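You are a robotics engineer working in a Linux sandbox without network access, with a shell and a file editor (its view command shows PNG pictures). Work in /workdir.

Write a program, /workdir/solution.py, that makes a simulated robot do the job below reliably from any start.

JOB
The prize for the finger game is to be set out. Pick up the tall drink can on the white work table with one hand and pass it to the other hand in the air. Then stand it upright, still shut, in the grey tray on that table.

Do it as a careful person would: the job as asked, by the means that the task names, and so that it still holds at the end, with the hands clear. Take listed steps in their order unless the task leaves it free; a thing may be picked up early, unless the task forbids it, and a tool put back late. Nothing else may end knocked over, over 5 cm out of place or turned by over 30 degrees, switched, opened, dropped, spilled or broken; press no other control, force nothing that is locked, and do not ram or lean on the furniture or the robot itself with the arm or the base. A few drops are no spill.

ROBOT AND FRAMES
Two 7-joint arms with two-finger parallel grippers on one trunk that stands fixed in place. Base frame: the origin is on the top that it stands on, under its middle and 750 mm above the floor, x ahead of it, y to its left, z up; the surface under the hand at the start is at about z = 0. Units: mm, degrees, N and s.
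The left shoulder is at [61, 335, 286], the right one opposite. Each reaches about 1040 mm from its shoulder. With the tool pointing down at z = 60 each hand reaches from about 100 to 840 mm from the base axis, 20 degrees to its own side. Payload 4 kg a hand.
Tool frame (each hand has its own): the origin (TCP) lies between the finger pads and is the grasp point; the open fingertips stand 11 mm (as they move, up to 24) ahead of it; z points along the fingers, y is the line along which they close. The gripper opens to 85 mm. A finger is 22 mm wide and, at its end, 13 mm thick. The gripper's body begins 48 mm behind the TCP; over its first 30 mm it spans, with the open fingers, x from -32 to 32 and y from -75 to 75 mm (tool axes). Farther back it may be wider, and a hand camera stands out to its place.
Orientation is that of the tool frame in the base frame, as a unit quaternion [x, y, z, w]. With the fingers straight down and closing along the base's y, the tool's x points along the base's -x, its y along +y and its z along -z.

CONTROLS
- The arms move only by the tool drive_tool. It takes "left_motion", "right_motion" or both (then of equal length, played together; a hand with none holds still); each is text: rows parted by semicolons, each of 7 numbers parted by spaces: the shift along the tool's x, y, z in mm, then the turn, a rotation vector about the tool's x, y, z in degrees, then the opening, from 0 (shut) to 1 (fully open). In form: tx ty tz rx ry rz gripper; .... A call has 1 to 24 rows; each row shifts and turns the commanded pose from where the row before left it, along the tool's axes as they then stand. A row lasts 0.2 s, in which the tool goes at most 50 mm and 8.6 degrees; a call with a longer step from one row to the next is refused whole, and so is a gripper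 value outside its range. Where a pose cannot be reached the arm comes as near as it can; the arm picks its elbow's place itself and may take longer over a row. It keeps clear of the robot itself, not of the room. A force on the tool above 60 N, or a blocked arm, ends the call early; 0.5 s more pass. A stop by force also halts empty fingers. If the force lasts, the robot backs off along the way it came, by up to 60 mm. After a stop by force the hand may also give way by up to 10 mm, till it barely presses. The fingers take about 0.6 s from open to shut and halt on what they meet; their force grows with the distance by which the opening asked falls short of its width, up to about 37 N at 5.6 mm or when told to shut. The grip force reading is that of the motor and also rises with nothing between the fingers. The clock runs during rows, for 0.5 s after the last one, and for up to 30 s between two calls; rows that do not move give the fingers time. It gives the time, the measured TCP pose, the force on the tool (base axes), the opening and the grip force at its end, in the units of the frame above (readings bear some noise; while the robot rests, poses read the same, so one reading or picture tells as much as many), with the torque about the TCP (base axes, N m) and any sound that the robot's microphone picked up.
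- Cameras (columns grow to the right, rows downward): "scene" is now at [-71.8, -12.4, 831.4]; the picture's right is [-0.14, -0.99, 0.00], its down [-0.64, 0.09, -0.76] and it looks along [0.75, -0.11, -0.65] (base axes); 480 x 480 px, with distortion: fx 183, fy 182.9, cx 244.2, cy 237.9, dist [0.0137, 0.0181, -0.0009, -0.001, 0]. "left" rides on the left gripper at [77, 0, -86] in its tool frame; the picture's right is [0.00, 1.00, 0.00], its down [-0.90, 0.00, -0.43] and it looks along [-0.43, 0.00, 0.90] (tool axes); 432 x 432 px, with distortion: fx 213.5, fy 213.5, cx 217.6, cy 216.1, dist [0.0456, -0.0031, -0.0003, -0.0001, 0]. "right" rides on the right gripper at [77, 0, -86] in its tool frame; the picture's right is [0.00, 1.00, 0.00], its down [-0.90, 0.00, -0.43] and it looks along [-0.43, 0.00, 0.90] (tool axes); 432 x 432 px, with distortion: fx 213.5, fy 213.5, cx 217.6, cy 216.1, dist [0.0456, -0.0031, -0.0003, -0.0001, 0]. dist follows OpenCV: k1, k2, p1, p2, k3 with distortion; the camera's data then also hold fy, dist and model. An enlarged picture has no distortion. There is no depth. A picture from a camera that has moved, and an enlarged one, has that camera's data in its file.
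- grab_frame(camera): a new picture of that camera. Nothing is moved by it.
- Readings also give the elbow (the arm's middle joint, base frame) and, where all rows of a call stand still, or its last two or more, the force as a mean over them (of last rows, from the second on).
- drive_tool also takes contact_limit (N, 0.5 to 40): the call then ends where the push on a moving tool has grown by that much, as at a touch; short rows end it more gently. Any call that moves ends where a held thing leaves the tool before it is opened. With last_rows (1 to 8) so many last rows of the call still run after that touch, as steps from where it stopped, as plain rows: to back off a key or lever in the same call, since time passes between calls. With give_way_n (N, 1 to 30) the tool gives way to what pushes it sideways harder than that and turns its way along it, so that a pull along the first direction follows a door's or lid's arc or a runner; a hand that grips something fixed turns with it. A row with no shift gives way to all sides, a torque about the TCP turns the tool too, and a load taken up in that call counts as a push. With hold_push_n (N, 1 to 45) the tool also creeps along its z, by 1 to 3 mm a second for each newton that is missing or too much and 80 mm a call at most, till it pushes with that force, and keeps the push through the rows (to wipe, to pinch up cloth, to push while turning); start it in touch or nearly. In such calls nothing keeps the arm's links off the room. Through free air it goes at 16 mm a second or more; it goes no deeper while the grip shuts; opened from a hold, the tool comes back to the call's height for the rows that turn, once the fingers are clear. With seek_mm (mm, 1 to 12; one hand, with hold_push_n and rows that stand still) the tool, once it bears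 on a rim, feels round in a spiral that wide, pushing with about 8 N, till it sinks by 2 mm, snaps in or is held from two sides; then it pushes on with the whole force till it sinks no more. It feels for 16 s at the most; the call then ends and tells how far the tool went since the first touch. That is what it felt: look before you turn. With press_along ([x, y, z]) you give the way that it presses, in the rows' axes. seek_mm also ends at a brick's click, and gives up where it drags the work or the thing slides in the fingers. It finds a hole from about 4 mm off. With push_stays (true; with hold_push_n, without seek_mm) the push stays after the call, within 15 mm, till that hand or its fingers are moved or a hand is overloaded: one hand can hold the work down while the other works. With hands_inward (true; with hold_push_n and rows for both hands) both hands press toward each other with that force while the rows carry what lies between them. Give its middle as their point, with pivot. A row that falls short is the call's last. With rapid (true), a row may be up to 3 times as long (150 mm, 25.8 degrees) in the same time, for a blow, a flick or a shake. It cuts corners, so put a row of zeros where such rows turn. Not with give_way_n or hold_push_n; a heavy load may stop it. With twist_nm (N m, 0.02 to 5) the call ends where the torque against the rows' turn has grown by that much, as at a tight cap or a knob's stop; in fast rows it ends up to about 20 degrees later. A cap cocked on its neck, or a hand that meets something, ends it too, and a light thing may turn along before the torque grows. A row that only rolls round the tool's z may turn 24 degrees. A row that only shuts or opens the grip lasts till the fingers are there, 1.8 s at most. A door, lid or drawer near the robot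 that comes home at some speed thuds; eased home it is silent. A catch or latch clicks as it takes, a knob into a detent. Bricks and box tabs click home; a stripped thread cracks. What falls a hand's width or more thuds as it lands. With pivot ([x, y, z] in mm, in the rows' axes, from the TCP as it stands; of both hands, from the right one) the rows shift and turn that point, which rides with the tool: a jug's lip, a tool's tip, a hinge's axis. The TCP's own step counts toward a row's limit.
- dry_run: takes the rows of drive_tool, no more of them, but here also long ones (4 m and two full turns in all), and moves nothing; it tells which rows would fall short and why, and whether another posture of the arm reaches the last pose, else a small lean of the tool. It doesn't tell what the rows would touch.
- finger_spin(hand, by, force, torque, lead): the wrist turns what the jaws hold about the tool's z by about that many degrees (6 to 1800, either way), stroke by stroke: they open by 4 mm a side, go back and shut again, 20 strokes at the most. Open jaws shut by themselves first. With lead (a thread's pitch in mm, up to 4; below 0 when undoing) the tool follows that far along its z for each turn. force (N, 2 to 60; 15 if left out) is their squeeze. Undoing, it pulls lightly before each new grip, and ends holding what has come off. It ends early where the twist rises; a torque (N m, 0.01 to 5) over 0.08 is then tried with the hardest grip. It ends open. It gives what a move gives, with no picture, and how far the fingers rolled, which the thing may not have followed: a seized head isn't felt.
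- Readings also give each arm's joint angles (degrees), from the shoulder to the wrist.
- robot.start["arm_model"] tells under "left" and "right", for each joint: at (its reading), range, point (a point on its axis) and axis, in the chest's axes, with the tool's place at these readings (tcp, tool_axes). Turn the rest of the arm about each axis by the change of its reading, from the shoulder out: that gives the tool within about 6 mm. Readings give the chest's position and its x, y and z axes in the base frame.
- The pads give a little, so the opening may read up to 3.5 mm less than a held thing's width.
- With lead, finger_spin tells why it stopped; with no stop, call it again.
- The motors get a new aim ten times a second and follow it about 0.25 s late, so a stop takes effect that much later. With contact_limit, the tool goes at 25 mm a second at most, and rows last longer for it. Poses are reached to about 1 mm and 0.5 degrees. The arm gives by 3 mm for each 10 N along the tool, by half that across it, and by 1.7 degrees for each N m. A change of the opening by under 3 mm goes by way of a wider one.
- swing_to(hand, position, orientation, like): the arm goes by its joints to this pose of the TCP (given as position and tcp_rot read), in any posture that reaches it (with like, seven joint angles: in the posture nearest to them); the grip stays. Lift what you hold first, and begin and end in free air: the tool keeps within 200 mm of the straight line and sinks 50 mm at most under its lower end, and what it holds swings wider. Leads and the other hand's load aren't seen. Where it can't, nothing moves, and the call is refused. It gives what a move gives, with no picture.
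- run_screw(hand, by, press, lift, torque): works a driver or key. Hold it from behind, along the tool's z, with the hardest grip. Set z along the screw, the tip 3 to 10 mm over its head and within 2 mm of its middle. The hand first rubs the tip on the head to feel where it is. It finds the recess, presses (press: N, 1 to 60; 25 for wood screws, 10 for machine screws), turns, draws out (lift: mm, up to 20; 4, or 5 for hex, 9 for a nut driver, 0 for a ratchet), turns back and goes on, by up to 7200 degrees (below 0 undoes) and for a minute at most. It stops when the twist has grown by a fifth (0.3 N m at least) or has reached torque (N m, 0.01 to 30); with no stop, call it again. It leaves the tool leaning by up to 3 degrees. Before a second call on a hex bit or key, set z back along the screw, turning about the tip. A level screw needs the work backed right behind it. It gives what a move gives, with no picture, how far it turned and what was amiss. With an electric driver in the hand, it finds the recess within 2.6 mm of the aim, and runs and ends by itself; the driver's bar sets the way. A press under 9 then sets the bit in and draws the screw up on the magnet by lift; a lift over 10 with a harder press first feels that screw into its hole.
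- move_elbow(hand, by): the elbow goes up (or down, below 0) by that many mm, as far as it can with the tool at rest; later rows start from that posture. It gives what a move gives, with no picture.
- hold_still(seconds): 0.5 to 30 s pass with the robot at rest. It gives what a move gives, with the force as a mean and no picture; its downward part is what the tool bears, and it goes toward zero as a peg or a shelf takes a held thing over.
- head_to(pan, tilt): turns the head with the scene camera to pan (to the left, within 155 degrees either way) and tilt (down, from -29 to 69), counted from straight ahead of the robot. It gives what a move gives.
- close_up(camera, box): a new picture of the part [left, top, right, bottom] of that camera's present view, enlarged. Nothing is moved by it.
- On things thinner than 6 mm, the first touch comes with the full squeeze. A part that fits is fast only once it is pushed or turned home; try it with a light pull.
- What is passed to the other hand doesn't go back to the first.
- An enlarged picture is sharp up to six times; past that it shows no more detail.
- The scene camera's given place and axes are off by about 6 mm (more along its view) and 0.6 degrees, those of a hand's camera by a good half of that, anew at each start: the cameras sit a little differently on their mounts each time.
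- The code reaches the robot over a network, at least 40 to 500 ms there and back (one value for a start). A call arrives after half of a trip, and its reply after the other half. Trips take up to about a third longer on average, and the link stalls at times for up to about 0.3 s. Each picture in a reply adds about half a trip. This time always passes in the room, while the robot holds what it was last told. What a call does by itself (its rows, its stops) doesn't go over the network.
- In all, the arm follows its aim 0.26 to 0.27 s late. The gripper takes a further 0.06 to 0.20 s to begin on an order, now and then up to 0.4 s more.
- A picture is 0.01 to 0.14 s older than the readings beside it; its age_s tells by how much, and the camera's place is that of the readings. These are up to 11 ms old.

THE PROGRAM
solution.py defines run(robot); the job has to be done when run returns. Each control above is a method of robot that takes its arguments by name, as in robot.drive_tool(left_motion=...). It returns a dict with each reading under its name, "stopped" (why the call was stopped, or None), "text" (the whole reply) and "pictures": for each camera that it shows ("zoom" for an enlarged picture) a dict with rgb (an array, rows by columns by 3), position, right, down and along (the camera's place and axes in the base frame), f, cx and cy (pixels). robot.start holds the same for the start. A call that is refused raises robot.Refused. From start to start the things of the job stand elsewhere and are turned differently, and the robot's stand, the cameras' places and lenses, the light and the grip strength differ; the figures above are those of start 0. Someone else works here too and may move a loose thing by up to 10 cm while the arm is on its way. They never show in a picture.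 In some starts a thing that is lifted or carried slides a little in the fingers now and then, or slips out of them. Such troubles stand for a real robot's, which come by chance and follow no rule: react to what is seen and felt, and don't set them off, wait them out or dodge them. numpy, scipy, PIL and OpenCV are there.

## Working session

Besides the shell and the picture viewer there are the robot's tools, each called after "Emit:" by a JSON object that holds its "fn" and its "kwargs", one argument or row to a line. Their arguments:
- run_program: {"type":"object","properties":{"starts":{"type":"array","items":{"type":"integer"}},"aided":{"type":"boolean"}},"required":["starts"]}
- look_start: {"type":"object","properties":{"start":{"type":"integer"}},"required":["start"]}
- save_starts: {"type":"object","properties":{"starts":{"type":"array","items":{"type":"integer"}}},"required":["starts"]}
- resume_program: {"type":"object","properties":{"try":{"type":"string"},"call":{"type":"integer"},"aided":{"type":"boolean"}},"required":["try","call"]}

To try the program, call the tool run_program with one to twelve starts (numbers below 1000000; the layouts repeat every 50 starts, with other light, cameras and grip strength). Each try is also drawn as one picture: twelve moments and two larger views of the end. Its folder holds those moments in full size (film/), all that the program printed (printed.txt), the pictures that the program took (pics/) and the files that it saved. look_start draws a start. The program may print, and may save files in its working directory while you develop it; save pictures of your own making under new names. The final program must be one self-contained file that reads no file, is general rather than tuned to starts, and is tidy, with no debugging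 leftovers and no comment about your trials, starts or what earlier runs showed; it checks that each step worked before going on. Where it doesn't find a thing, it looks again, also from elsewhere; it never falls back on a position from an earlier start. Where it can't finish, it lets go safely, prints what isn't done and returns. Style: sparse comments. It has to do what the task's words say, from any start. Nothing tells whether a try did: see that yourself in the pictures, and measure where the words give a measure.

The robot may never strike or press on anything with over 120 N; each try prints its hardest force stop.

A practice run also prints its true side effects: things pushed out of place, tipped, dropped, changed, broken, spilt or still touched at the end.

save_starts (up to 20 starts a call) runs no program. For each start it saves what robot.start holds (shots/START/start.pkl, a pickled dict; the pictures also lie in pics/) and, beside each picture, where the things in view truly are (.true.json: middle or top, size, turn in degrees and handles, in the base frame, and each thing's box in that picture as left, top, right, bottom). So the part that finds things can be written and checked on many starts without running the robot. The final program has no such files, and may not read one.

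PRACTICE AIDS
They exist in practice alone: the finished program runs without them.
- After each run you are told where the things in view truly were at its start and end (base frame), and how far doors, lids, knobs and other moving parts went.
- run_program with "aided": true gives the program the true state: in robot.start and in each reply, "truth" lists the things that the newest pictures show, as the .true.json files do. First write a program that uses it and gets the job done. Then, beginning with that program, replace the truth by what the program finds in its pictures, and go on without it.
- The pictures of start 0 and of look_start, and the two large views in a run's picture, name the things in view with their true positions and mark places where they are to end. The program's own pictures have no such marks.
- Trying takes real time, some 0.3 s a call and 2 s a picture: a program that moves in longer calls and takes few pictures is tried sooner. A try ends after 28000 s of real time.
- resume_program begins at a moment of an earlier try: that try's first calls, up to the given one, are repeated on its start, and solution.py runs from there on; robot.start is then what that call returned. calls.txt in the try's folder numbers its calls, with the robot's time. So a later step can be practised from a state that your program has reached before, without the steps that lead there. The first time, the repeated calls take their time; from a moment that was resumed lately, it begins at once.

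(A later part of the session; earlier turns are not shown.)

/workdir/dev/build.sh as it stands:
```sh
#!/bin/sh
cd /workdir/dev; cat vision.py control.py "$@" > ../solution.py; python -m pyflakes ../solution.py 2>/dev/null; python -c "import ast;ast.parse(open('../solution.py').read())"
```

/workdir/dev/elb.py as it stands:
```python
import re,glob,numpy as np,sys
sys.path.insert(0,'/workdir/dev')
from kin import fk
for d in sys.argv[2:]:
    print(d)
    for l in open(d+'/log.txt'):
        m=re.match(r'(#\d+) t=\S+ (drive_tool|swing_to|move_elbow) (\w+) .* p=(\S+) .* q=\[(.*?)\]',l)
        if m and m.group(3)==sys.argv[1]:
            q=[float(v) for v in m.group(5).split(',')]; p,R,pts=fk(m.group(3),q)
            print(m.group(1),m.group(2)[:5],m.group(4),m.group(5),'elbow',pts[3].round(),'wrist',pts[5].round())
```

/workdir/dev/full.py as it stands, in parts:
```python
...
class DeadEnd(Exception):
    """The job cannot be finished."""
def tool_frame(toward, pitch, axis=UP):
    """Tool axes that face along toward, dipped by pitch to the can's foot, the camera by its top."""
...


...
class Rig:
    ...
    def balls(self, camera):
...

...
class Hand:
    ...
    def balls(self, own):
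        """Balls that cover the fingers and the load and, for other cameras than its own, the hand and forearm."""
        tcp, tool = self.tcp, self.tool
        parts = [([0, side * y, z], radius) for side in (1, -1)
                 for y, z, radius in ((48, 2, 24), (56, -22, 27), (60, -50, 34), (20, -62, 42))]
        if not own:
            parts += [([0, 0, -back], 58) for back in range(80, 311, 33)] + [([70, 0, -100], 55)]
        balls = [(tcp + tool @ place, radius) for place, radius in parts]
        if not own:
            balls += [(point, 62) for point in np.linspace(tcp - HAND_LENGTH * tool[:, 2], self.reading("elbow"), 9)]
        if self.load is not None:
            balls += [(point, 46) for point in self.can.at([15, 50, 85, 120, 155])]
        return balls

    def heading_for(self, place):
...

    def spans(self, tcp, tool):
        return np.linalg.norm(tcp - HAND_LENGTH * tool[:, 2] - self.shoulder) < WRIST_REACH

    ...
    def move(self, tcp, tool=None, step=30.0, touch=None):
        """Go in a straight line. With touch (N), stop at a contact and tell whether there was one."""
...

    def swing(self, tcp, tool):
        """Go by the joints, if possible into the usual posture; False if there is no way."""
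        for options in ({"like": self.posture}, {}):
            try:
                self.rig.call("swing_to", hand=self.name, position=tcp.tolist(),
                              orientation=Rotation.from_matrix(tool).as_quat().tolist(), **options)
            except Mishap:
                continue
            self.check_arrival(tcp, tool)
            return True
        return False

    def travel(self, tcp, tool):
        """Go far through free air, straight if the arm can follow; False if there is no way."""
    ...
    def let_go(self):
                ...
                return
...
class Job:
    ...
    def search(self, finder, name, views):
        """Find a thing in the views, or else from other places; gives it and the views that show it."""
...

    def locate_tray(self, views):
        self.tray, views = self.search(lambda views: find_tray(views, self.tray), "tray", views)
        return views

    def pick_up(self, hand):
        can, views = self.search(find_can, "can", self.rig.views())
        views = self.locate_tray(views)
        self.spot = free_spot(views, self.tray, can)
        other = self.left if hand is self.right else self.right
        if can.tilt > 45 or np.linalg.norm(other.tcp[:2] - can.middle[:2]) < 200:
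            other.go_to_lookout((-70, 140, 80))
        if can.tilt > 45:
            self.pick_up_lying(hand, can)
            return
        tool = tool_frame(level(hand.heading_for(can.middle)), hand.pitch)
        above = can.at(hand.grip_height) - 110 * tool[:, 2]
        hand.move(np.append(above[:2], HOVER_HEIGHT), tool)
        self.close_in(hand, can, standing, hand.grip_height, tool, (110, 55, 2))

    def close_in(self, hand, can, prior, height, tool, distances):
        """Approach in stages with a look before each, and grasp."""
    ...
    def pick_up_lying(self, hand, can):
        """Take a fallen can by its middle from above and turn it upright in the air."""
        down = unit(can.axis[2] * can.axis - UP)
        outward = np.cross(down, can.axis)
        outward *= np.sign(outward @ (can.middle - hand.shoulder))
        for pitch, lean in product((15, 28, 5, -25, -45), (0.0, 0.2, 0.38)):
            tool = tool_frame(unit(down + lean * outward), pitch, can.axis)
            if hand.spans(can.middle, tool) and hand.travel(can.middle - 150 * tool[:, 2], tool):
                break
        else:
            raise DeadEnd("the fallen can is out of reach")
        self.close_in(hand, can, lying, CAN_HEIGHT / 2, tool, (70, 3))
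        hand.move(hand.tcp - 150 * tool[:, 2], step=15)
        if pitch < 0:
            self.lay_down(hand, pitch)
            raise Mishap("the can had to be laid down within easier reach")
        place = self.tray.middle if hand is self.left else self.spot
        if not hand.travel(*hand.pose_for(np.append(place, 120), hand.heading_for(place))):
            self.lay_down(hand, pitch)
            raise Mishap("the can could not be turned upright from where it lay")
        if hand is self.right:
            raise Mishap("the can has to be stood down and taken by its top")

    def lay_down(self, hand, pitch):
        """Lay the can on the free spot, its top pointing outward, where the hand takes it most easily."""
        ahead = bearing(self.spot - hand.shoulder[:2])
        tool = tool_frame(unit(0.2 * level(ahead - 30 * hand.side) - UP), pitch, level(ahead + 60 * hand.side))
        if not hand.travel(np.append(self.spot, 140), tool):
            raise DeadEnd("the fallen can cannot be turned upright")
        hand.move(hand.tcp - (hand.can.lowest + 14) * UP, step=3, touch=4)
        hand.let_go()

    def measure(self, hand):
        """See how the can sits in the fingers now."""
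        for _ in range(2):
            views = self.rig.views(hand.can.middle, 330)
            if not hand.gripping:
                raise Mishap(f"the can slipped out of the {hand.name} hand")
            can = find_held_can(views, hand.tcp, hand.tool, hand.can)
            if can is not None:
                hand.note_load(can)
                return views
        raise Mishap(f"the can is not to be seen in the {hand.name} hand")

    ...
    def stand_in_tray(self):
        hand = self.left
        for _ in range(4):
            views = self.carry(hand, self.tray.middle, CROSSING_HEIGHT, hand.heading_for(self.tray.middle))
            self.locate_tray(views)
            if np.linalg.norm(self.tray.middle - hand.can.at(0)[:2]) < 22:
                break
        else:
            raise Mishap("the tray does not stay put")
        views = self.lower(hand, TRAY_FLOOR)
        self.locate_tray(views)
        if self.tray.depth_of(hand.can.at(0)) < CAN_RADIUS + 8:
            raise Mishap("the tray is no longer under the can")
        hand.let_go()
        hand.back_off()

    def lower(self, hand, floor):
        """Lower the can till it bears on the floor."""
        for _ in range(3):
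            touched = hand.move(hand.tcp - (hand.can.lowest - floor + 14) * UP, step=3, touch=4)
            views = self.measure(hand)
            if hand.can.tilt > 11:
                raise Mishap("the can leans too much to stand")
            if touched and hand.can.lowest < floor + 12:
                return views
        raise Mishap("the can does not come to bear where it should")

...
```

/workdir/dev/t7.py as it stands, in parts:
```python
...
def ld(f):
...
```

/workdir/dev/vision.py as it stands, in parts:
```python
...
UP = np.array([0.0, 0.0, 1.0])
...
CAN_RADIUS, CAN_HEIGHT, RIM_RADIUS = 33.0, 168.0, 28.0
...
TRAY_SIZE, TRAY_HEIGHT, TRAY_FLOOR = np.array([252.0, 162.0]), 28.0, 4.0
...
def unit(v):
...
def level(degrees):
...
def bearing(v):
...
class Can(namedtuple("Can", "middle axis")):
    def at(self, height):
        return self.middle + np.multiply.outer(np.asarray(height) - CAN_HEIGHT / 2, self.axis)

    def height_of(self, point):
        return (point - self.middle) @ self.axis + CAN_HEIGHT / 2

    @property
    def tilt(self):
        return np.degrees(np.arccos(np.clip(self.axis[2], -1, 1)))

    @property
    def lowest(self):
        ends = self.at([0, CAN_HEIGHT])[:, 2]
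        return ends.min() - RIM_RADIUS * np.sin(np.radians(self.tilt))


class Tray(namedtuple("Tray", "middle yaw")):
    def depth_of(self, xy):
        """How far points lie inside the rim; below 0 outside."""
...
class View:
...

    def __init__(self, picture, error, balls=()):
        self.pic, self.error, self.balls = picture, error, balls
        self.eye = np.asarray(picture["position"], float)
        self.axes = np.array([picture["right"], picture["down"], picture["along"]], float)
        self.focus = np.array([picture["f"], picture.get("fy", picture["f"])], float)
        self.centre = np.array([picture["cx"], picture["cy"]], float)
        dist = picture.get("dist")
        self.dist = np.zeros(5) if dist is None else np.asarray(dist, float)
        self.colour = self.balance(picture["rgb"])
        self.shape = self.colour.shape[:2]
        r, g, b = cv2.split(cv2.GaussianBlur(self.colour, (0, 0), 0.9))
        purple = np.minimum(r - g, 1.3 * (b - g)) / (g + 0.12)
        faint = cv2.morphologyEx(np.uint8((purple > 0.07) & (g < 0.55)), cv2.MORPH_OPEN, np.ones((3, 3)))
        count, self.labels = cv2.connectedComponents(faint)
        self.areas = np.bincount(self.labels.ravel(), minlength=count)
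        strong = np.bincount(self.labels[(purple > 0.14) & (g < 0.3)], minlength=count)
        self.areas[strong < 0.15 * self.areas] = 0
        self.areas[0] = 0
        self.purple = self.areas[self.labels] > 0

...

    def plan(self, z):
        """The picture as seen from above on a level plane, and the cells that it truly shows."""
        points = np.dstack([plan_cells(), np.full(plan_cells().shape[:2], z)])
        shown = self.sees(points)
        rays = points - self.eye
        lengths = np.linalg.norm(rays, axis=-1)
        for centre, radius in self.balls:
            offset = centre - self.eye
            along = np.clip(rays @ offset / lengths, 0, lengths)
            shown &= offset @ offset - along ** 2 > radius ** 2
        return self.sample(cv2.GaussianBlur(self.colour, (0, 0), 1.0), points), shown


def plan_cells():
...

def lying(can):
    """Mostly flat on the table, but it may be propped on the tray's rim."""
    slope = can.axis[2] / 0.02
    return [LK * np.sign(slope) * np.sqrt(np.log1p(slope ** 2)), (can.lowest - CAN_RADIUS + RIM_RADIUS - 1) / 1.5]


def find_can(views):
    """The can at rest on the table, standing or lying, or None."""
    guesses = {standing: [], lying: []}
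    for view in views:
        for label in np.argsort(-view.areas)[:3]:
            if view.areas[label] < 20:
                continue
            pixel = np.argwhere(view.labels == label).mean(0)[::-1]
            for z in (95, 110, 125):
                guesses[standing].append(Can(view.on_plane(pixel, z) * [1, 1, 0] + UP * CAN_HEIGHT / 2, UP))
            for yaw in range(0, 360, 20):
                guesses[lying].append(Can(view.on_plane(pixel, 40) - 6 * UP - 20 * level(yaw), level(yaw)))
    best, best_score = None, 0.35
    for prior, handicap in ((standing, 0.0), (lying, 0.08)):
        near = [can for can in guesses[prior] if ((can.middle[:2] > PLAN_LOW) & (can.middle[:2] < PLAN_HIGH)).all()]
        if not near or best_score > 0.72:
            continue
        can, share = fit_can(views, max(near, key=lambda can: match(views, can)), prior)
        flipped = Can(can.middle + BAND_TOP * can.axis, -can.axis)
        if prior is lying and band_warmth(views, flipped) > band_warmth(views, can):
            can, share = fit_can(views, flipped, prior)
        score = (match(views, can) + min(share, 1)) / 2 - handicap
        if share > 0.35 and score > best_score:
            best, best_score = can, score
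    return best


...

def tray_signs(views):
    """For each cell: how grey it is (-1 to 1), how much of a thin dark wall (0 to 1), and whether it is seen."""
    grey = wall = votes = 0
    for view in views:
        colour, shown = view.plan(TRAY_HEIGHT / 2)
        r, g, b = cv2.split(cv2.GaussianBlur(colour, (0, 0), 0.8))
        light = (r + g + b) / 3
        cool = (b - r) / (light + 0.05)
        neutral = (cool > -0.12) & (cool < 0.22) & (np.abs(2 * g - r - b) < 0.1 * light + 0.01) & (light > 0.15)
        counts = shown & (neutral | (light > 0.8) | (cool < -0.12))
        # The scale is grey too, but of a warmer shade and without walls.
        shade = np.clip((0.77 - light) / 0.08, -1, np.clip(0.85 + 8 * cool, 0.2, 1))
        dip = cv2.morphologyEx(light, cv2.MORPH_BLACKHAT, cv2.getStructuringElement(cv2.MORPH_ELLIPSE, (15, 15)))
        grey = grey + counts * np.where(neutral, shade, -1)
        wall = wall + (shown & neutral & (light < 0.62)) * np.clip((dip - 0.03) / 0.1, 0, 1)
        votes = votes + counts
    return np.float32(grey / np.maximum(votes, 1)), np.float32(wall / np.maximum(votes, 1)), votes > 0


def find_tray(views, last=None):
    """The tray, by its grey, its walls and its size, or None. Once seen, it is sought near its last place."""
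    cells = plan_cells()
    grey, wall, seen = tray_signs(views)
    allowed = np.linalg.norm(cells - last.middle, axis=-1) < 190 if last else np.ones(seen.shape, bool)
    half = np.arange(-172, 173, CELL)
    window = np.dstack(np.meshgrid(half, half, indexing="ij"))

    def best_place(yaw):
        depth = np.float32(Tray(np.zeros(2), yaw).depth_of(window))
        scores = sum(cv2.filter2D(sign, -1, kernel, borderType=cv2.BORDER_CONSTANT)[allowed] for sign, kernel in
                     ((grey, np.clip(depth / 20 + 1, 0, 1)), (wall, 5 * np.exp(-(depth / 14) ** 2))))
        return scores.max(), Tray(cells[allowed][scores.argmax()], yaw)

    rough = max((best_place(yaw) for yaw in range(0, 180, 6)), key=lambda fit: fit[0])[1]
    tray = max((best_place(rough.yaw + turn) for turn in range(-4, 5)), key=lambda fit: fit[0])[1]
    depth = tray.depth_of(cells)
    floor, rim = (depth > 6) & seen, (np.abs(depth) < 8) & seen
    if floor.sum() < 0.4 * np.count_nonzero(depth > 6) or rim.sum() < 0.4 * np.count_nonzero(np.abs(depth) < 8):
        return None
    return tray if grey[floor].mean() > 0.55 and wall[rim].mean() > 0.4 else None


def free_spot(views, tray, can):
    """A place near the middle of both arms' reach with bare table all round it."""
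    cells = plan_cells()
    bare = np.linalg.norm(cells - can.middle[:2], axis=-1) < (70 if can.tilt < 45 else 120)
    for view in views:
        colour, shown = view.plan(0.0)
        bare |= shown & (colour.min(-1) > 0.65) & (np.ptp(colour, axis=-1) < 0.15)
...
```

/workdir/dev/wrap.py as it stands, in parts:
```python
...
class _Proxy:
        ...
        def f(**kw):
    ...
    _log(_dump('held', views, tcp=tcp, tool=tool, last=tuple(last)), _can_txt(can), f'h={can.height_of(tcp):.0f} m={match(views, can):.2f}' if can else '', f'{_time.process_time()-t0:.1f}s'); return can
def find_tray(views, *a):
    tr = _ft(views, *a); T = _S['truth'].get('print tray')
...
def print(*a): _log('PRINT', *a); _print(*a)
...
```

```bash
cd /workdir/dev && python - <<'E'
s=open('vision.py').read()
def rep(a,b):
    global s
    assert s.count(a)==1,(s.count(a),a)
    s=s.replace(a,b)
a=s.index("def lying(can):"); b=s.index("def find_can(")
s=s[:a]+'''def lying(can):
    return [can.axis[2] / 0.01, (can.middle[2] - CAN_RADIUS - 1) / 1.5]


def fallen(can):
    """Lying, or propped on the tray's rim."""
    return [can.axis[2] / 0.1, (can.lowest - CAN_RADIUS + RIM_RADIUS - 1) / 1.5]


'''+s[b:]
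rep("guesses = {standing: [], lying: []}","guesses = {standing: [], fallen: []}")
rep("guesses[lying].append","guesses[fallen].append")
rep("(lying, 0.08)","(fallen, 0.08)")
rep("if prior is lying and band","if prior is fallen and band")
rep("standing or lying, or None","standing or fallen, or None")
rep('''    @property
    def tilt(self):''','''    def balls(self):
        return [(point, CAN_RADIUS + 13) for point in self.at([15, 50, 85, 120, 155])]

    @property
    def tilt(self):''')
open('vision.py','w').write(s)

s=open('control.py').read()
rep('''        if self.load is not None:
            balls += [(point, 46) for point in self.can.at([15, 50, 85, 120, 155])]
        return balls
''','''        return balls if self.load is None else balls + self.can.balls()
''')
rep('''    def spans(self, tcp, tool):''','''    def tool_over(self, can, pitch, lean):
        """Tool axes for a lying can; lean brings the wrist nearer to the shoulder."""
        down = unit(can.axis[2] * can.axis - UP)
        outward = np.cross(down, can.axis)
        outward *= np.sign(outward @ (can.middle - self.shoulder))
        return tool_frame(unit(down + lean * outward), pitch, can.axis)

    def spans(self, tcp, tool):''')
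rep('''    def locate_tray(self, views):
        self.tray, views = self.search(lambda views: find_tray(views, self.tray), "tray", views)
        return views
''','''    def locate_tray(self, views, can):
        self.tray, views = self.search(lambda views: find_tray(views, can, self.tray), "tray", views)
        return views
''')
rep("views = self.locate_tray(views)\n","views = self.locate_tray(views, can)\n")
rep('''            self.locate_tray(views)
            if np.linalg.norm(self.tray''','''            self.locate_tray(views, hand.can)
            if np.linalg.norm(self.tray''')
rep('''        views = self.lower(hand, TRAY_FLOOR)
        self.locate_tray(views)
''','''        self.locate_tray(self.lower(hand, TRAY_FLOOR), hand.can)
''')
rep('''        self.locate_tray(views)
        if can.tilt > 10''','''        self.locate_tray(views, can)
        if can.tilt > 10''')
rep('''        return balls if self.load is None else balls + self.can.balls()
''','''        return balls
''')
rep('''"""Balls that cover the fingers and the load and, for other cameras than its own, the hand and forearm."""''',
'''"""Balls that cover the fingers and, for other cameras than its own, the hand and forearm."""''')
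rep('''        down = unit(can.axis[2] * can.axis - UP)
        outward = np.cross(down, can.axis)
        outward *= np.sign(outward @ (can.middle - hand.shoulder))
        for pitch''','''        for pitch''')
rep("tool = tool_frame(unit(down + lean * outward), pitch, can.axis)\n            if hand.spans","tool = hand.tool_over(can, pitch, lean)\n            if hand.spans")
rep('''        self.close_in(hand, can, lying, CAN_HEIGHT / 2, tool, (70, 3))
''','''        ends = self.tray.depth_of(can.at([0, CAN_HEIGHT]))
        self.close_in(hand, can, fallen if ends.min() < 0 < ends.max() else lying, CAN_HEIGHT / 2, tool, (70, -2))
''')
a=s.index("    def lay_down"); b=s.index("    def measure(")
s=s[:a]+'''    def lay_down(self, hand, pitch):
        """Lay the can on the free spot, askew to the arm, where the hand takes it most easily."""
        for turn in (-60 * hand.side, 60 * hand.side):
            can = Can(np.append(self.spot, 160), level(bearing(self.spot - hand.shoulder[:2]) + turn))
            if hand.travel(can.middle, hand.tool_over(can, pitch, 0.2)):
                hand.touch_down(0.0)
                hand.let_go()
                return
        raise DeadEnd("the fallen can cannot be turned upright")

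'''+s[b:]
rep('''    def swing(self, tcp, tool):''','''    def touch_down(self, floor):
        """Lower the can gently, to well below where it should meet the floor; tells whether it met anything."""
        return self.move(self.tcp - (self.can.lowest - floor + 30) * UP, step=3, touch=4)

    def swing(self, tcp, tool):''')
rep("touched = hand.move(hand.tcp - (hand.can.lowest - floor + 14) * UP, step=3, touch=4)","touched = hand.touch_down(floor)")
rep("hand.move(hand.tcp - (hand.can.lowest + 14) * UP, step=3, touch=4)","hand.touch_down(0.0)")
open('control.py','w').write(s)

s=open('vision.py').read()
rep('''    def plan(self, z):
        """The picture as seen from above on a level plane, and the cells that it truly shows."""''','''    def plan(self, z, can):
        """The picture as seen from above on a level plane, and the cells that neither robot nor can hide."""''')
rep("for centre, radius in self.balls:","for centre, radius in self.balls + can.balls():")
rep("def __init__(self, picture, error, balls=()):\n        self.pic, self.error, self.balls = picture, error, balls","def __init__(self, picture, error, balls=()):\n        self.pic, self.error, self.balls = picture, error, list(balls)")
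rep("def tray_signs(views):","def tray_signs(views, can):")
rep("view.plan(TRAY_HEIGHT / 2)","view.plan(TRAY_HEIGHT / 2, can)")
rep("def find_tray(views, last=None):","def find_tray(views, can, last):")
rep("tray_signs(views)\n    allowed","tray_signs(views, can)\n    allowed")
rep("view.plan(0.0)","view.plan(0.0, can)")
open('vision.py','w').write(s)
E
cat vision.py control.py > full.py; cat > t15.py <<'E'
from t7 import *
from multiprocessing import Pool
import json
def one(f):
    V,D=ld(f); T=D['truth'].get('print tray'); C=D['truth'].get('beer can')
    if not T or not C: return
    can=Can(np.array(C['centre'],float),UP) if C['tilt']<45 else find_can(V)
    if can is None: return
    tr=find_tray(V,can,None); t0=Tray(np.array(T['top'][:2]),T['yaw'])
    grey,wall,seen=tray_signs(V,can); depth=t0.depth_of(plan_cells())
    floor, rim = (depth > 6) & seen, (np.abs(depth) < 8) & seen
    return f[8:],(floor.sum()/(depth>6).sum(),rim.sum()/(np.abs(depth)<8).sum(),grey[floor].mean(),wall[rim].mean(),99 if tr is None else np.linalg.norm(tr.middle-t0.middle))
fs=sorted(glob.glob('../runs/00[89]*/v*_tray.pkl')+glob.glob('../runs/01*/v*_tray.pkl'))
with Pool(8) as p: O=[o for o in p.map(one,fs) if o]
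X=np.array([o[1] for o in O]); np.set_printoptions(precision=2)
print(len(X),X.min(0),np.percentile(X,[5,50,95],axis=0),X.max(0))
for o in O:
    if o[1][4]>16 or o[1][2]<.7 or o[1][3]<.5 or min(o[1][:2])<.55: print(o[0],np.array(o[1]))
E
python t15.py
```

```text
136 [0.48 0.72 0.83 0.24 1.  ] [[ 0.58  0.77  0.93  0.43  3.  ]
 [ 0.91  1.    0.99  0.64  7.28]
 [ 1.    1.    1.    0.84 15.06]] [ 1.    1.    1.    0.85 21.1 ]
009_start109/v17_tray.pkl [0.94 0.94 1.   0.5  3.61]
009_start109/v19_tray.pkl [0.65 0.83 0.98 0.45 3.61]
009_start64/v19_tray.pkl [ 0.68  0.88  1.    0.49 14.42]
009_start73/v20_tray.pkl [0.62 0.83 0.98 0.48 5.39]
009_start74/v02_tray.pkl [ 1.    1.    1.    0.39 15.65]
009_start74/v17_tray.pkl [ 0.97  0.96  0.98  0.45 15.65]
009_start74/v18_tray.pkl [ 0.93  0.94  0.98  0.31 17.8 ]
009_start74/v19_tray.pkl [ 0.9   0.93  0.98  0.41 14.87]
009_start74/v20_tray.pkl [ 0.85  0.9   0.96  0.25 21.1 ]
009_start74/v24_tray.pkl [ 0.64  0.82  0.97  0.28 17.8 ]
009_start74/v25_tray.pkl [ 0.62  0.79  0.96  0.37 17.8 ]
009_start74/v26_tray.pkl [ 0.63  0.82  0.94  0.24 20.52]
009_start74/v27_tray.pkl [ 0.6   0.77  0.96  0.46 12.21]
010_start102/v28_tray.pkl [0.54 0.77 0.97 0.53 6.4 ]
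010_start118/v27_tray.pkl [0.5  0.72 0.86 0.77 4.12]
010_start54/v25_tray.pkl [0.95 0.95 1.   0.49 7.28]
010_start54/v27_tray.pkl [0.67 0.85 0.97 0.48 7.28]
010_start59/v20_tray.pkl [0.92 0.76 1.   0.49 3.61]
010_start59/v25_tray.pkl [0.66 0.84 0.99 0.49 3.61]
011_start151/v16_tray.pkl [0.55 0.76 1.   0.75 4.12]
011_start151/v17_tray.pkl [0.54 0.76 1.   0.75 4.12]
011_start151/v19_tray.pkl [0.48 0.74 1.   0.66 4.12]
011_start154/v28_tray.pkl [ 0.66  0.84  0.98  0.44 10.82]
011_start158/v23_tray.pkl [ 1.    1.    1.    0.5  14.32]
011_start159/v25_tray.pkl [0.55 0.78 0.95 0.58 5.83]
```

```bash
cd /workdir/dev; sed -i 's/depth=t0.depth_of(plan_cells())/depth=(tr or t0).depth_of(plan_cells())/; s/if o\[1\]\[4\]>16 or o\[1\]\[2\]<.7 or o\[1\]\[3\]<.5 or min(o\[1\]\[:2\])<.55/if o[1][3]<.5/' t15.py; python t15.py; sed -i 's/def find_tray(views, \*a):/def find_tray(views, *a):/' wrap.py
cat > modes2.py <<'E'
MODES = {(657,-213): ('right','spot',-30,0,22), (863,-114): ('left','spot',-30,0,22), (893,-166): ('left','rim'),
 (733,-11): ('none',), (688,-12): ('right','lay',(650,-170),-100), (704,-120): ('right','lay',(680,-150),160),
 (681,-41): ('left','lay',(660,-40),100), (642,-195): ('left','lay',(660,-100),-150)}
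E
./build.sh wrap.py modes2.py stress.py
```

```text
136 [0.48 0.72 0.83 0.43 1.  ] [[ 0.57  0.76  0.93  0.54  3.  ]
 [ 0.9   0.99  1.    0.72  7.28]
 [ 1.    1.    1.    0.88 15.06]] [ 1.    1.    1.    0.92 21.1 ]
009_start109/v19_tray.pkl [0.64 0.83 0.98 0.43 3.61]
009_start73/v20_tray.pkl [0.59 0.83 0.98 0.46 5.39]
010_start59/v25_tray.pkl [0.65 0.84 0.98 0.49 3.61]
```

Emit:
{"fn": "run_program", "kwargs": {
  "starts": [151,168,152,156,155],
  "aided": true
}}

```text
start 151: the program ran to its end; ended at 262 s after 245 calls; force stops 0; side effects: none; picture: runs/012_start151/film.png
truly, at the start (base frame, mm): beer can middle [657.0, -213.0, 84.0], turned 172.0 degrees; print tray top [588.0, 27.0, 3.0], turned 10.0 degrees; ring pull middle [657.0, -214.0, 165.0], turned 172.0 degrees; printed block middle [385.0, 60.0, 11.0], turned -86.0 degrees; sponge middle [385.0, -335.0, 16.0]; kitchen scale middle [260.0, 260.0, 9.0], turned -90.0 degrees; tumbler middle [500.0, -450.0, 46.0], turned -90.0 degrees; printed gear middle [238.0, 25.0, 9.0], turned -73.0 degrees; printed gear middle [210.0, 70.0, 9.0], turned -90.0 degrees; kitchen scale tare button middle [174.0, 205.0, 19.0], slid to -0.0 (shut 0.0, open 2.0); scrap cup middle [340.0, -470.0, 33.0], turned -90.0 degrees; pliers middle [238.0, -208.0, 8.0], turned -20.0 degrees; support scrap middle [357.0, -470.0, 10.0], turned -10.0 degrees; support scrap middle [332.0, -456.0, 10.0], turned -90.0 degrees; printed gear middle [190.0, 18.0, 9.0], turned -56.0 degrees; sanding block middle [210.0, -320.0, 15.0], turned 5.0 degrees
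truly, at the end (base frame, mm): beer can middle [588.0, 32.0, 88.0], turned -133.0 degrees; print tray top [585.0, 30.0, 3.0], turned 11.0 degrees; ring pull middle [588.0, 32.0, 169.0], turned -133.0 degrees; printed block middle [385.0, 60.0, 11.0], turned -86.0 degrees; tumbler middle [500.0, -450.0, 46.0], turned -90.0 degrees; sponge middle [385.0, -335.0, 16.0]; kitchen scale middle [260.0, 260.0, 9.0], turned -90.0 degrees; glue stick middle [530.0, -570.0, 49.0], turned -90.0 degrees; printed gear middle [238.0, 25.0, 9.0], turned -73.0 degrees; printed gear middle [210.0, 70.0, 9.0], turned -90.0 degrees; scrap cup middle [340.0, -470.0, 33.0], turned -90.0 degrees; kitchen scale tare button middle [174.0, 205.0, 19.0], slid to -0.0 (shut 0.0, open 2.0); printed gear middle [190.0, 18.0, 9.0], turned -56.0 degrees
truly, parts that move: kitchen scale tare button slides from 0 (shut) to 2 (open) mm: -0 at the start, -0 to -0 on the way, -0 at the end
Taking it up again: the can slipped out of the right hand.
Taking it up again: the can has to be stood down and taken by its top.
Taking it up again: the can slipped out of the right hand.
Taking it up again: the can slid so far that the right hand needs a new grip.
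The can was passed from the right hand to the left and stands in the tray.

start 168: the program ran to its end; ended at 229 s after 157 calls; force stops 0; side effects: none; picture: runs/012_start168/film.png
truly, at the start (base frame, mm): beer can middle [893.0, -166.0, 84.0], turned -10.0 degrees; print tray top [588.0, 85.0, 3.0], turned 97.0 degrees; printed block middle [435.0, 110.0, 11.0], turned -86.0 degrees; sponge middle [435.0, -285.0, 16.0]; printed gear middle [288.0, 75.0, 9.0], turned -73.0 degrees; printed gear middle [260.0, 120.0, 9.0], turned -90.0 degrees; tumbler middle [550.0, -400.0, 46.0], turned -90.0 degrees; printed gear middle [240.0, 68.0, 9.0], turned -56.0 degrees; scrap cup middle [390.0, -420.0, 33.0], turned -90.0 degrees; support scrap middle [382.0, -406.0, 10.0], turned -90.0 degrees; support scrap middle [407.0, -420.0, 10.0], turned -10.0 degrees; kitchen scale middle [310.0, 310.0, 9.0], turned -90.0 degrees; support scrap middle [382.0, -434.0, 10.0], turned -50.0 degrees; kitchen scale tare button middle [224.0, 255.0, 19.0], slid to -0.0 (shut 0.0, open 2.0); sanding block middle [260.0, -270.0, 15.0], turned 5.0 degrees; glue stick middle [580.0, -520.0, 49.0], turned -90.0 degrees
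truly, at the end (base frame, mm): beer can middle [592.0, 83.0, 88.0], turned 101.0 degrees; print tray top [588.0, 85.0, 3.0], turned 97.0 degrees; ring pull middle [592.0, 83.0, 169.0], turned 101.0 degrees; printed block middle [435.0, 110.0, 11.0], turned -86.0 degrees; kitchen scale middle [310.0, 310.0, 9.0], turned -90.0 degrees; printed gear middle [288.0, 75.0, 9.0], turned -73.0 degrees; printed gear middle [260.0, 120.0, 9.0], turned -90.0 degrees; bed cleaner bottle trigger middle [529.0, -689.0, 180.0], turned to -0.0 degrees (shut 0.0, open 20.0); kitchen scale tare button middle [224.0, 255.0, 19.0], slid to -0.0 (shut 0.0, open 2.0); tumbler middle [550.0, -400.0, 46.0], turned -90.0 degrees; glue stick middle [580.0, -520.0, 49.0], turned -90.0 degrees; printed gear middle [240.0, 68.0, 9.0], turned -56.0 degrees; scrap cup middle [390.0, -420.0, 33.0], turned -90.0 degrees; bed cleaner bottle middle [540.0, -660.0, 112.0], turned 70.0 degrees; sponge middle [435.0, -285.0, 16.0]; hex key middle [300.0, 510.0, 3.0], turned -10.0 degrees
truly, parts that move: kitchen scale tare button slides from 0 (shut) to 2 (open) mm: -0 at the start, -0 to -0 on the way, -0 at the end; bed cleaner bottle trigger turns from 0 (shut) to 20 (open) degrees: -0 at the start, -0 to -0 on the way, -0 at the end
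Taking it up again: the can slipped out of the left hand.
Taking it up again: the can had to be laid down within easier reach.
The can was passed from the right hand to the left and stands in the tray.

start 152: the program ran to its end; ended at 119 s after 88 calls; force stops 0; side effects: none; picture: runs/012_start152/film.png
truly, at the start (base frame, mm): beer can middle [733.0, -11.0, 84.0], turned 149.0 degrees; print tray top [560.0, 161.0, 3.0], turned -90.0 degrees; printed block middle [435.0, 110.0, 11.0], turned -86.0 degrees; kitchen scale middle [310.0, 310.0, 9.0], turned -90.0 degrees; ring pull middle [733.0, -12.0, 165.0], turned 149.0 degrees; printed gear middle [288.0, 75.0, 9.0], turned -73.0 degrees; printed gear middle [260.0, 120.0, 9.0], turned -90.0 degrees; sponge middle [435.0, -285.0, 16.0]; pliers middle [288.0, -158.0, 8.0], turned -20.0 degrees; printed gear middle [240.0, 68.0, 9.0], turned -56.0 degrees; sanding block middle [260.0, -270.0, 15.0], turned 5.0 degrees; hex key middle [300.0, 510.0, 3.0], turned -10.0 degrees; tumbler middle [550.0, -400.0, 46.0], turned -90.0 degrees; scrap cup middle [390.0, -420.0, 33.0], turned -90.0 degrees; support scrap middle [407.0, -420.0, 10.0], turned -10.0 degrees; support scrap middle [382.0, -434.0, 10.0], turned -50.0 degrees
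truly, at the end (base frame, mm): beer can middle [561.0, 161.0, 88.0], turned -155.0 degrees; print tray top [560.0, 161.0, 3.0], turned -90.0 degrees; ring pull middle [562.0, 160.0, 169.0], turned -155.0 degrees; tumbler middle [550.0, -400.0, 46.0], turned -90.0 degrees; kitchen scale middle [310.0, 310.0, 9.0], turned -90.0 degrees; sponge middle [435.0, -285.0, 16.0]; printed block middle [435.0, 110.0, 11.0], turned -86.0 degrees; kitchen scale tare button middle [224.0, 255.0, 19.0], slid to -0.0 (shut 0.0, open 2.0); glue stick middle [580.0, -520.0, 49.0], turned -90.0 degrees; scrap cup middle [390.0, -420.0, 33.0], turned -90.0 degrees; printed gear middle [260.0, 120.0, 9.0], turned -90.0 degrees; printed gear middle [288.0, 75.0, 9.0], turned -73.0 degrees; hex key middle [300.0, 510.0, 3.0], turned -10.0 degrees; printed gear middle [240.0, 68.0, 9.0], turned -56.0 degrees; pliers middle [288.0, -158.0, 8.0], turned -20.0 degrees; sanding block middle [260.0, -270.0, 15.0], turned 5.0 degrees
truly, parts that move: kitchen scale tare button slides from 0 (shut) to 2 (open) mm: -0 at the start, -0 to -0 on the way, -0 at the end
The can was passed from the right hand to the left and stands in the tray.

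start 156: the program ran to its end; ended at 218 s after 125 calls; force stops 0; side effects: none; picture: runs/012_start156/film.png
truly, at the start (base frame, mm): beer can middle [642.0, -195.0, 84.0], turned -149.0 degrees; print tray top [569.0, 80.0, 3.0], turned 76.0 degrees; ring pull middle [642.0, -196.0, 165.0], turned -149.0 degrees; glue stick middle [530.0, -470.0, 49.0], turned -90.0 degrees; tumbler middle [500.0, -350.0, 46.0], turned -90.0 degrees; printed block middle [385.0, 160.0, 11.0], turned -86.0 degrees; bed cleaner bottle middle [490.0, -610.0, 112.0], turned 70.0 degrees; scrap cup middle [340.0, -370.0, 33.0], turned -90.0 degrees; support scrap middle [357.0, -370.0, 10.0], turned -10.0 degrees; sponge middle [385.0, -235.0, 16.0]; printed gear middle [238.0, 125.0, 9.0], turned -73.0 degrees; printed gear middle [210.0, 170.0, 9.0], turned -90.0 degrees; printed gear middle [190.0, 118.0, 9.0], turned -56.0 degrees; kitchen scale middle [260.0, 360.0, 9.0], turned -90.0 degrees; index card middle [320.0, -585.0, 1.0], turned -104.0 degrees; kitchen scale tare button middle [174.0, 305.0, 19.0], slid to -0.0 (shut 0.0, open 2.0)
truly, at the end (base frame, mm): beer can middle [566.0, 79.0, 88.0], turned -107.0 degrees; print tray top [566.0, 81.0, 3.0], turned 75.0 degrees; ring pull middle [566.0, 79.0, 169.0], turned -107.0 degrees; printed block middle [385.0, 160.0, 11.0], turned -86.0 degrees; bed cleaner bottle trigger middle [479.0, -639.0, 180.0], turned to -0.0 degrees (shut 0.0, open 20.0); printed gear middle [238.0, 125.0, 9.0], turned -73.0 degrees; glue stick middle [530.0, -470.0, 49.0], turned -90.0 degrees; kitchen scale middle [260.0, 360.0, 9.0], turned -90.0 degrees; printed gear middle [210.0, 170.0, 9.0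], turned -90.0 degrees; bed cleaner bottle middle [490.0, -610.0, 112.0], turned 70.0 degrees; tumbler middle [500.0, -350.0, 46.0], turned -90.0 degrees; printed gear middle [190.0, 118.0, 9.0], turned -56.0 degrees; kitchen scale tare button middle [174.0, 305.0, 19.0], slid to -0.0 (shut 0.0, open 2.0); scrap cup middle [340.0, -370.0, 33.0], turned -90.0 degrees; support scrap middle [357.0, -370.0, 10.0], turned -10.0 degrees; sponge middle [385.0, -235.0, 16.0]
truly, parts that move: kitchen scale tare button slides from 0 (shut) to 2 (open) mm: -0 at the start, -0 to -0 on the way, -0 at the end; bed cleaner bottle trigger turns from 0 (shut) to 20 (open) degrees: -0 at the start, -0 to -0 on the way, -0 at the end
Taking it up again: forced lay.
The can was passed from the right hand to the left and stands in the tray.

start 155: the program ran to its end; ended at 255 s after 168 calls; force stops 0; side effects: none; picture: runs/012_start155/film.png
truly, at the start (base frame, mm): beer can middle [704.0, -120.0, 84.0], turned -159.0 degrees; print tray top [510.0, 111.0, 3.0], turned -90.0 degrees; sponge middle [385.0, -335.0, 16.0]; printed block middle [385.0, 60.0, 11.0], turned -86.0 degrees; pliers middle [238.0, -207.0, 8.0], turned -20.0 degrees; kitchen scale middle [260.0, 260.0, 9.0], turned -90.0 degrees; sanding block middle [210.0, -320.0, 15.0], turned 5.0 degrees; kitchen scale tare button middle [174.0, 205.0, 19.0], slid to -0.0 (shut 0.0, open 2.0); printed gear middle [210.0, 70.0, 9.0], turned -90.0 degrees; tumbler middle [500.0, -450.0, 46.0], turned -90.0 degrees; printed gear middle [238.0, 25.0, 9.0], turned -73.0 degrees; scrap cup middle [340.0, -470.0, 33.0], turned -90.0 degrees; printed gear middle [190.0, 18.0, 9.0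], turned -56.0 degrees; hex key middle [250.0, 460.0, 3.0], turned -10.0 degrees; marker pen middle [195.0, -460.0, 9.0], turned -78.0 degrees
truly, at the end (base frame, mm): beer can middle [500.0, 111.0, 88.0], turned -130.0 degrees; print tray top [510.0, 111.0, 3.0], turned -90.0 degrees; ring pull middle [500.0, 111.0, 169.0], turned -130.0 degrees; kitchen scale middle [260.0, 260.0, 9.0], turned -90.0 degrees; printed block middle [385.0, 60.0, 11.0], turned -86.0 degrees; tumbler middle [500.0, -450.0, 46.0], turned -90.0 degrees; sponge middle [385.0, -335.0, 16.0]; kitchen scale tare button middle [174.0, 205.0, 19.0], slid to -0.0 (shut 0.0, open 2.0); hex key middle [250.0, 460.0, 3.0], turned -10.0 degrees; printed gear middle [210.0, 70.0, 9.0], turned -90.0 degrees; printed gear middle [238.0, 25.0, 9.0], turned -73.0 degrees; glue stick middle [530.0, -570.0, 49.0], turned -90.0 degrees; scrap cup middle [340.0, -470.0, 33.0], turned -90.0 degrees; printed gear middle [190.0, 18.0, 9.0], turned -56.0 degrees; pliers middle [238.0, -207.0, 8.0], turned -20.0 degrees
truly, parts that move: kitchen scale tare button slides from 0 (shut) to 2 (open) mm: -0 at the start, -0 to -0 on the way, -0 at the end
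Taking it up again: forced lay.
Taking it up again: the can has to be stood down and taken by its top.
The can was passed from the right hand to the left and stands in the tray.
```

```bash
cd /workdir/dev; python sum.py ../runs/012_* | cut -c1-1100; grep -h move_elbow ../runs/012*/log.txt | cut -c1-200; python elb.py right ../runs/012_start168 | head -16; ./build.sh wrap.py
```

```text
012_start151 gf33 can4 tray7 follow16 held7 | PRINT forced drop | PRINT Taking it up again: the can slipped out of the right hand. | TILT v12 follow [612,-16,46] t98.7 err=[-3,-2,-8] tt=105 sh=0.84 m=0.39 d=9 | TILT v13 follow [612,-16,49] t100.8 err=[-3,-2,-5] tt=105 sh=0.60 m=0.30 d=3 | v14 follow [609,-14,39] t93.1 err=[-6,-0,-15] tt=105 sh=0.49 m=0.27 d=11 | TILT v14 follow [609,-14,39] t93.1 err=[-6,-0,-15] tt=105 sh=0.49 m=0.27 d=11 | PRINT Taking it up again: the can has to be stood down and taken by its top. | v15 slide hNone->87 t14.1 | v24 slide h94->133 t0.7 | v25 slide h133->170 t0.4 | PRINT Taking it up again: the can slipped out of the right hand. | v33 slide h134->166 t0.5 | PRINT Taking it up again: the can slid so far that the right hand needs a new grip. | v43 slide h135->143 t3.8 | v46 slide h140->140 t4.3 | v47 slide h140->93 t5.0
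012_start152 gf31 can5 tray5 follow3 held3 | 
012_start155 gf25 can9 tray10 follow6 held6 | PRINT forced lay True | PRINT Taking it up again: forced lay. | #44 t=76185] F=[-0.8,1,-0.3] op=85.2 gf=0.0 q=[42,28,28,106,154,-20,-21] can=[566,-127,33]t90 tray=[510,111,3]-90.0  heard: thud | TILT v10 can [569,-125,40] t94.4 err=[3,1,8] tt=90 m=0.75 2.1s | PRINT Taking it up again: the can has to be stood down and taken by its top. | v24 slide h84->130 t1.5
012_start156 gf28 can10 tray7 follow6 held5 | PRINT forced lay True | PRINT Taking it up again: forced lay. | v17 can [674,-98,37] t92.0 err=[6,6,5] tt=90 m=0.69 1.7s
012_start168 gf37 can8 tray4 follow4 held5 | v13 slide h139->140 t4.8 | v14 slide h140->91 t5.8 | #73 t=10[611,-47,169] F=[0.5,0,0] op=85.0 gf=0.0 q=[7,56,-17,116,35,-64,7] can=[626,-164,32]t90 tray=[588,85,3]97.0  heard: thud | PRINT forced drop | PRINT Taking it up again: the can slipped out of the left hand. | PRINT Taking it up again: the can had to be laid down within easier reach.
../runs/012_start168
#3 drive [491,-275,330] -36,38,-81,80,37,92,139 elbow [ 259. -488.  621.] wrist [ 493. -279.  638.]
#4 swing [560,-270,320] -45,13,-31,124,90,-37,-54 elbow [ 120. -399.  697.] wrist [ 343. -424.  476.]
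#12 drive [800,-202,250] -6,40,-13,97,32,-22,-15 elbow [ 327. -364.  609.] wrist [ 541. -309.  385.]
#16 drive [802,-203,176] -2,48,-7,99,27,-33,-10 elbow [ 372. -346.  568.] wrist [ 542. -308.  307.]
#20 drive [849,-186,152] -0,54,-8,89,28,-28,-12 elbow [ 400. -335.  534.] wrist [ 587. -285.  286.]
#24 drive [895,-168,131] 1,61,-9,77,29,-23,-13 elbow [ 428. -329.  491.] wrist [ 635. -271.  261.]
#28 drive [894,-168,132] 1,61,-10,77,30,-23,-13 elbow [ 428. -329.  491.] wrist [ 634. -266.  262.]
#29 drive [894,-169,132] 0,61,-10,77,30,-23,-13 elbow [ 428. -335.  491.] wrist [ 635. -276.  262.]
#33 drive [894,-168,196] -1,55,-13,77,32,-17,-15 elbow [ 404. -342.  528.] wrist [ 633. -270.  326.]
#37 drive [725,-158,198] -11,43,-18,108,45,-34,-12 elbow [ 339. -390.  595.] wrist [ 496. -320.  331.]
#41 drive [629,-154,200] -22,51,-19,88,120,-62,-50 elbow [ 360. -457.  552.] wrist [ 580. -430.  330.]
#59 drive [628,-153,200] -22,51,-19,88,119,-62,-50 elbow [ 360. -457.  552.] wrist [ 580. -430.  330.]
#60 drive [619,-207,226] -27,48,-17,87,122,-69,-52 elbow [ 335. -476.  569.] wrist [ 568. -485.  358.]
#61 drive [605,-288,264] -33,46,-14,81,126,-80,-55 elbow [ 310. -499.  579.] wrist [ 558. -564.  398.]
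#83 drive [560,-270,320] -33,11,-17,125,90,-41,-54 elbow [ 123. -377.  699.] wrist [ 339. -421.  475.]
```

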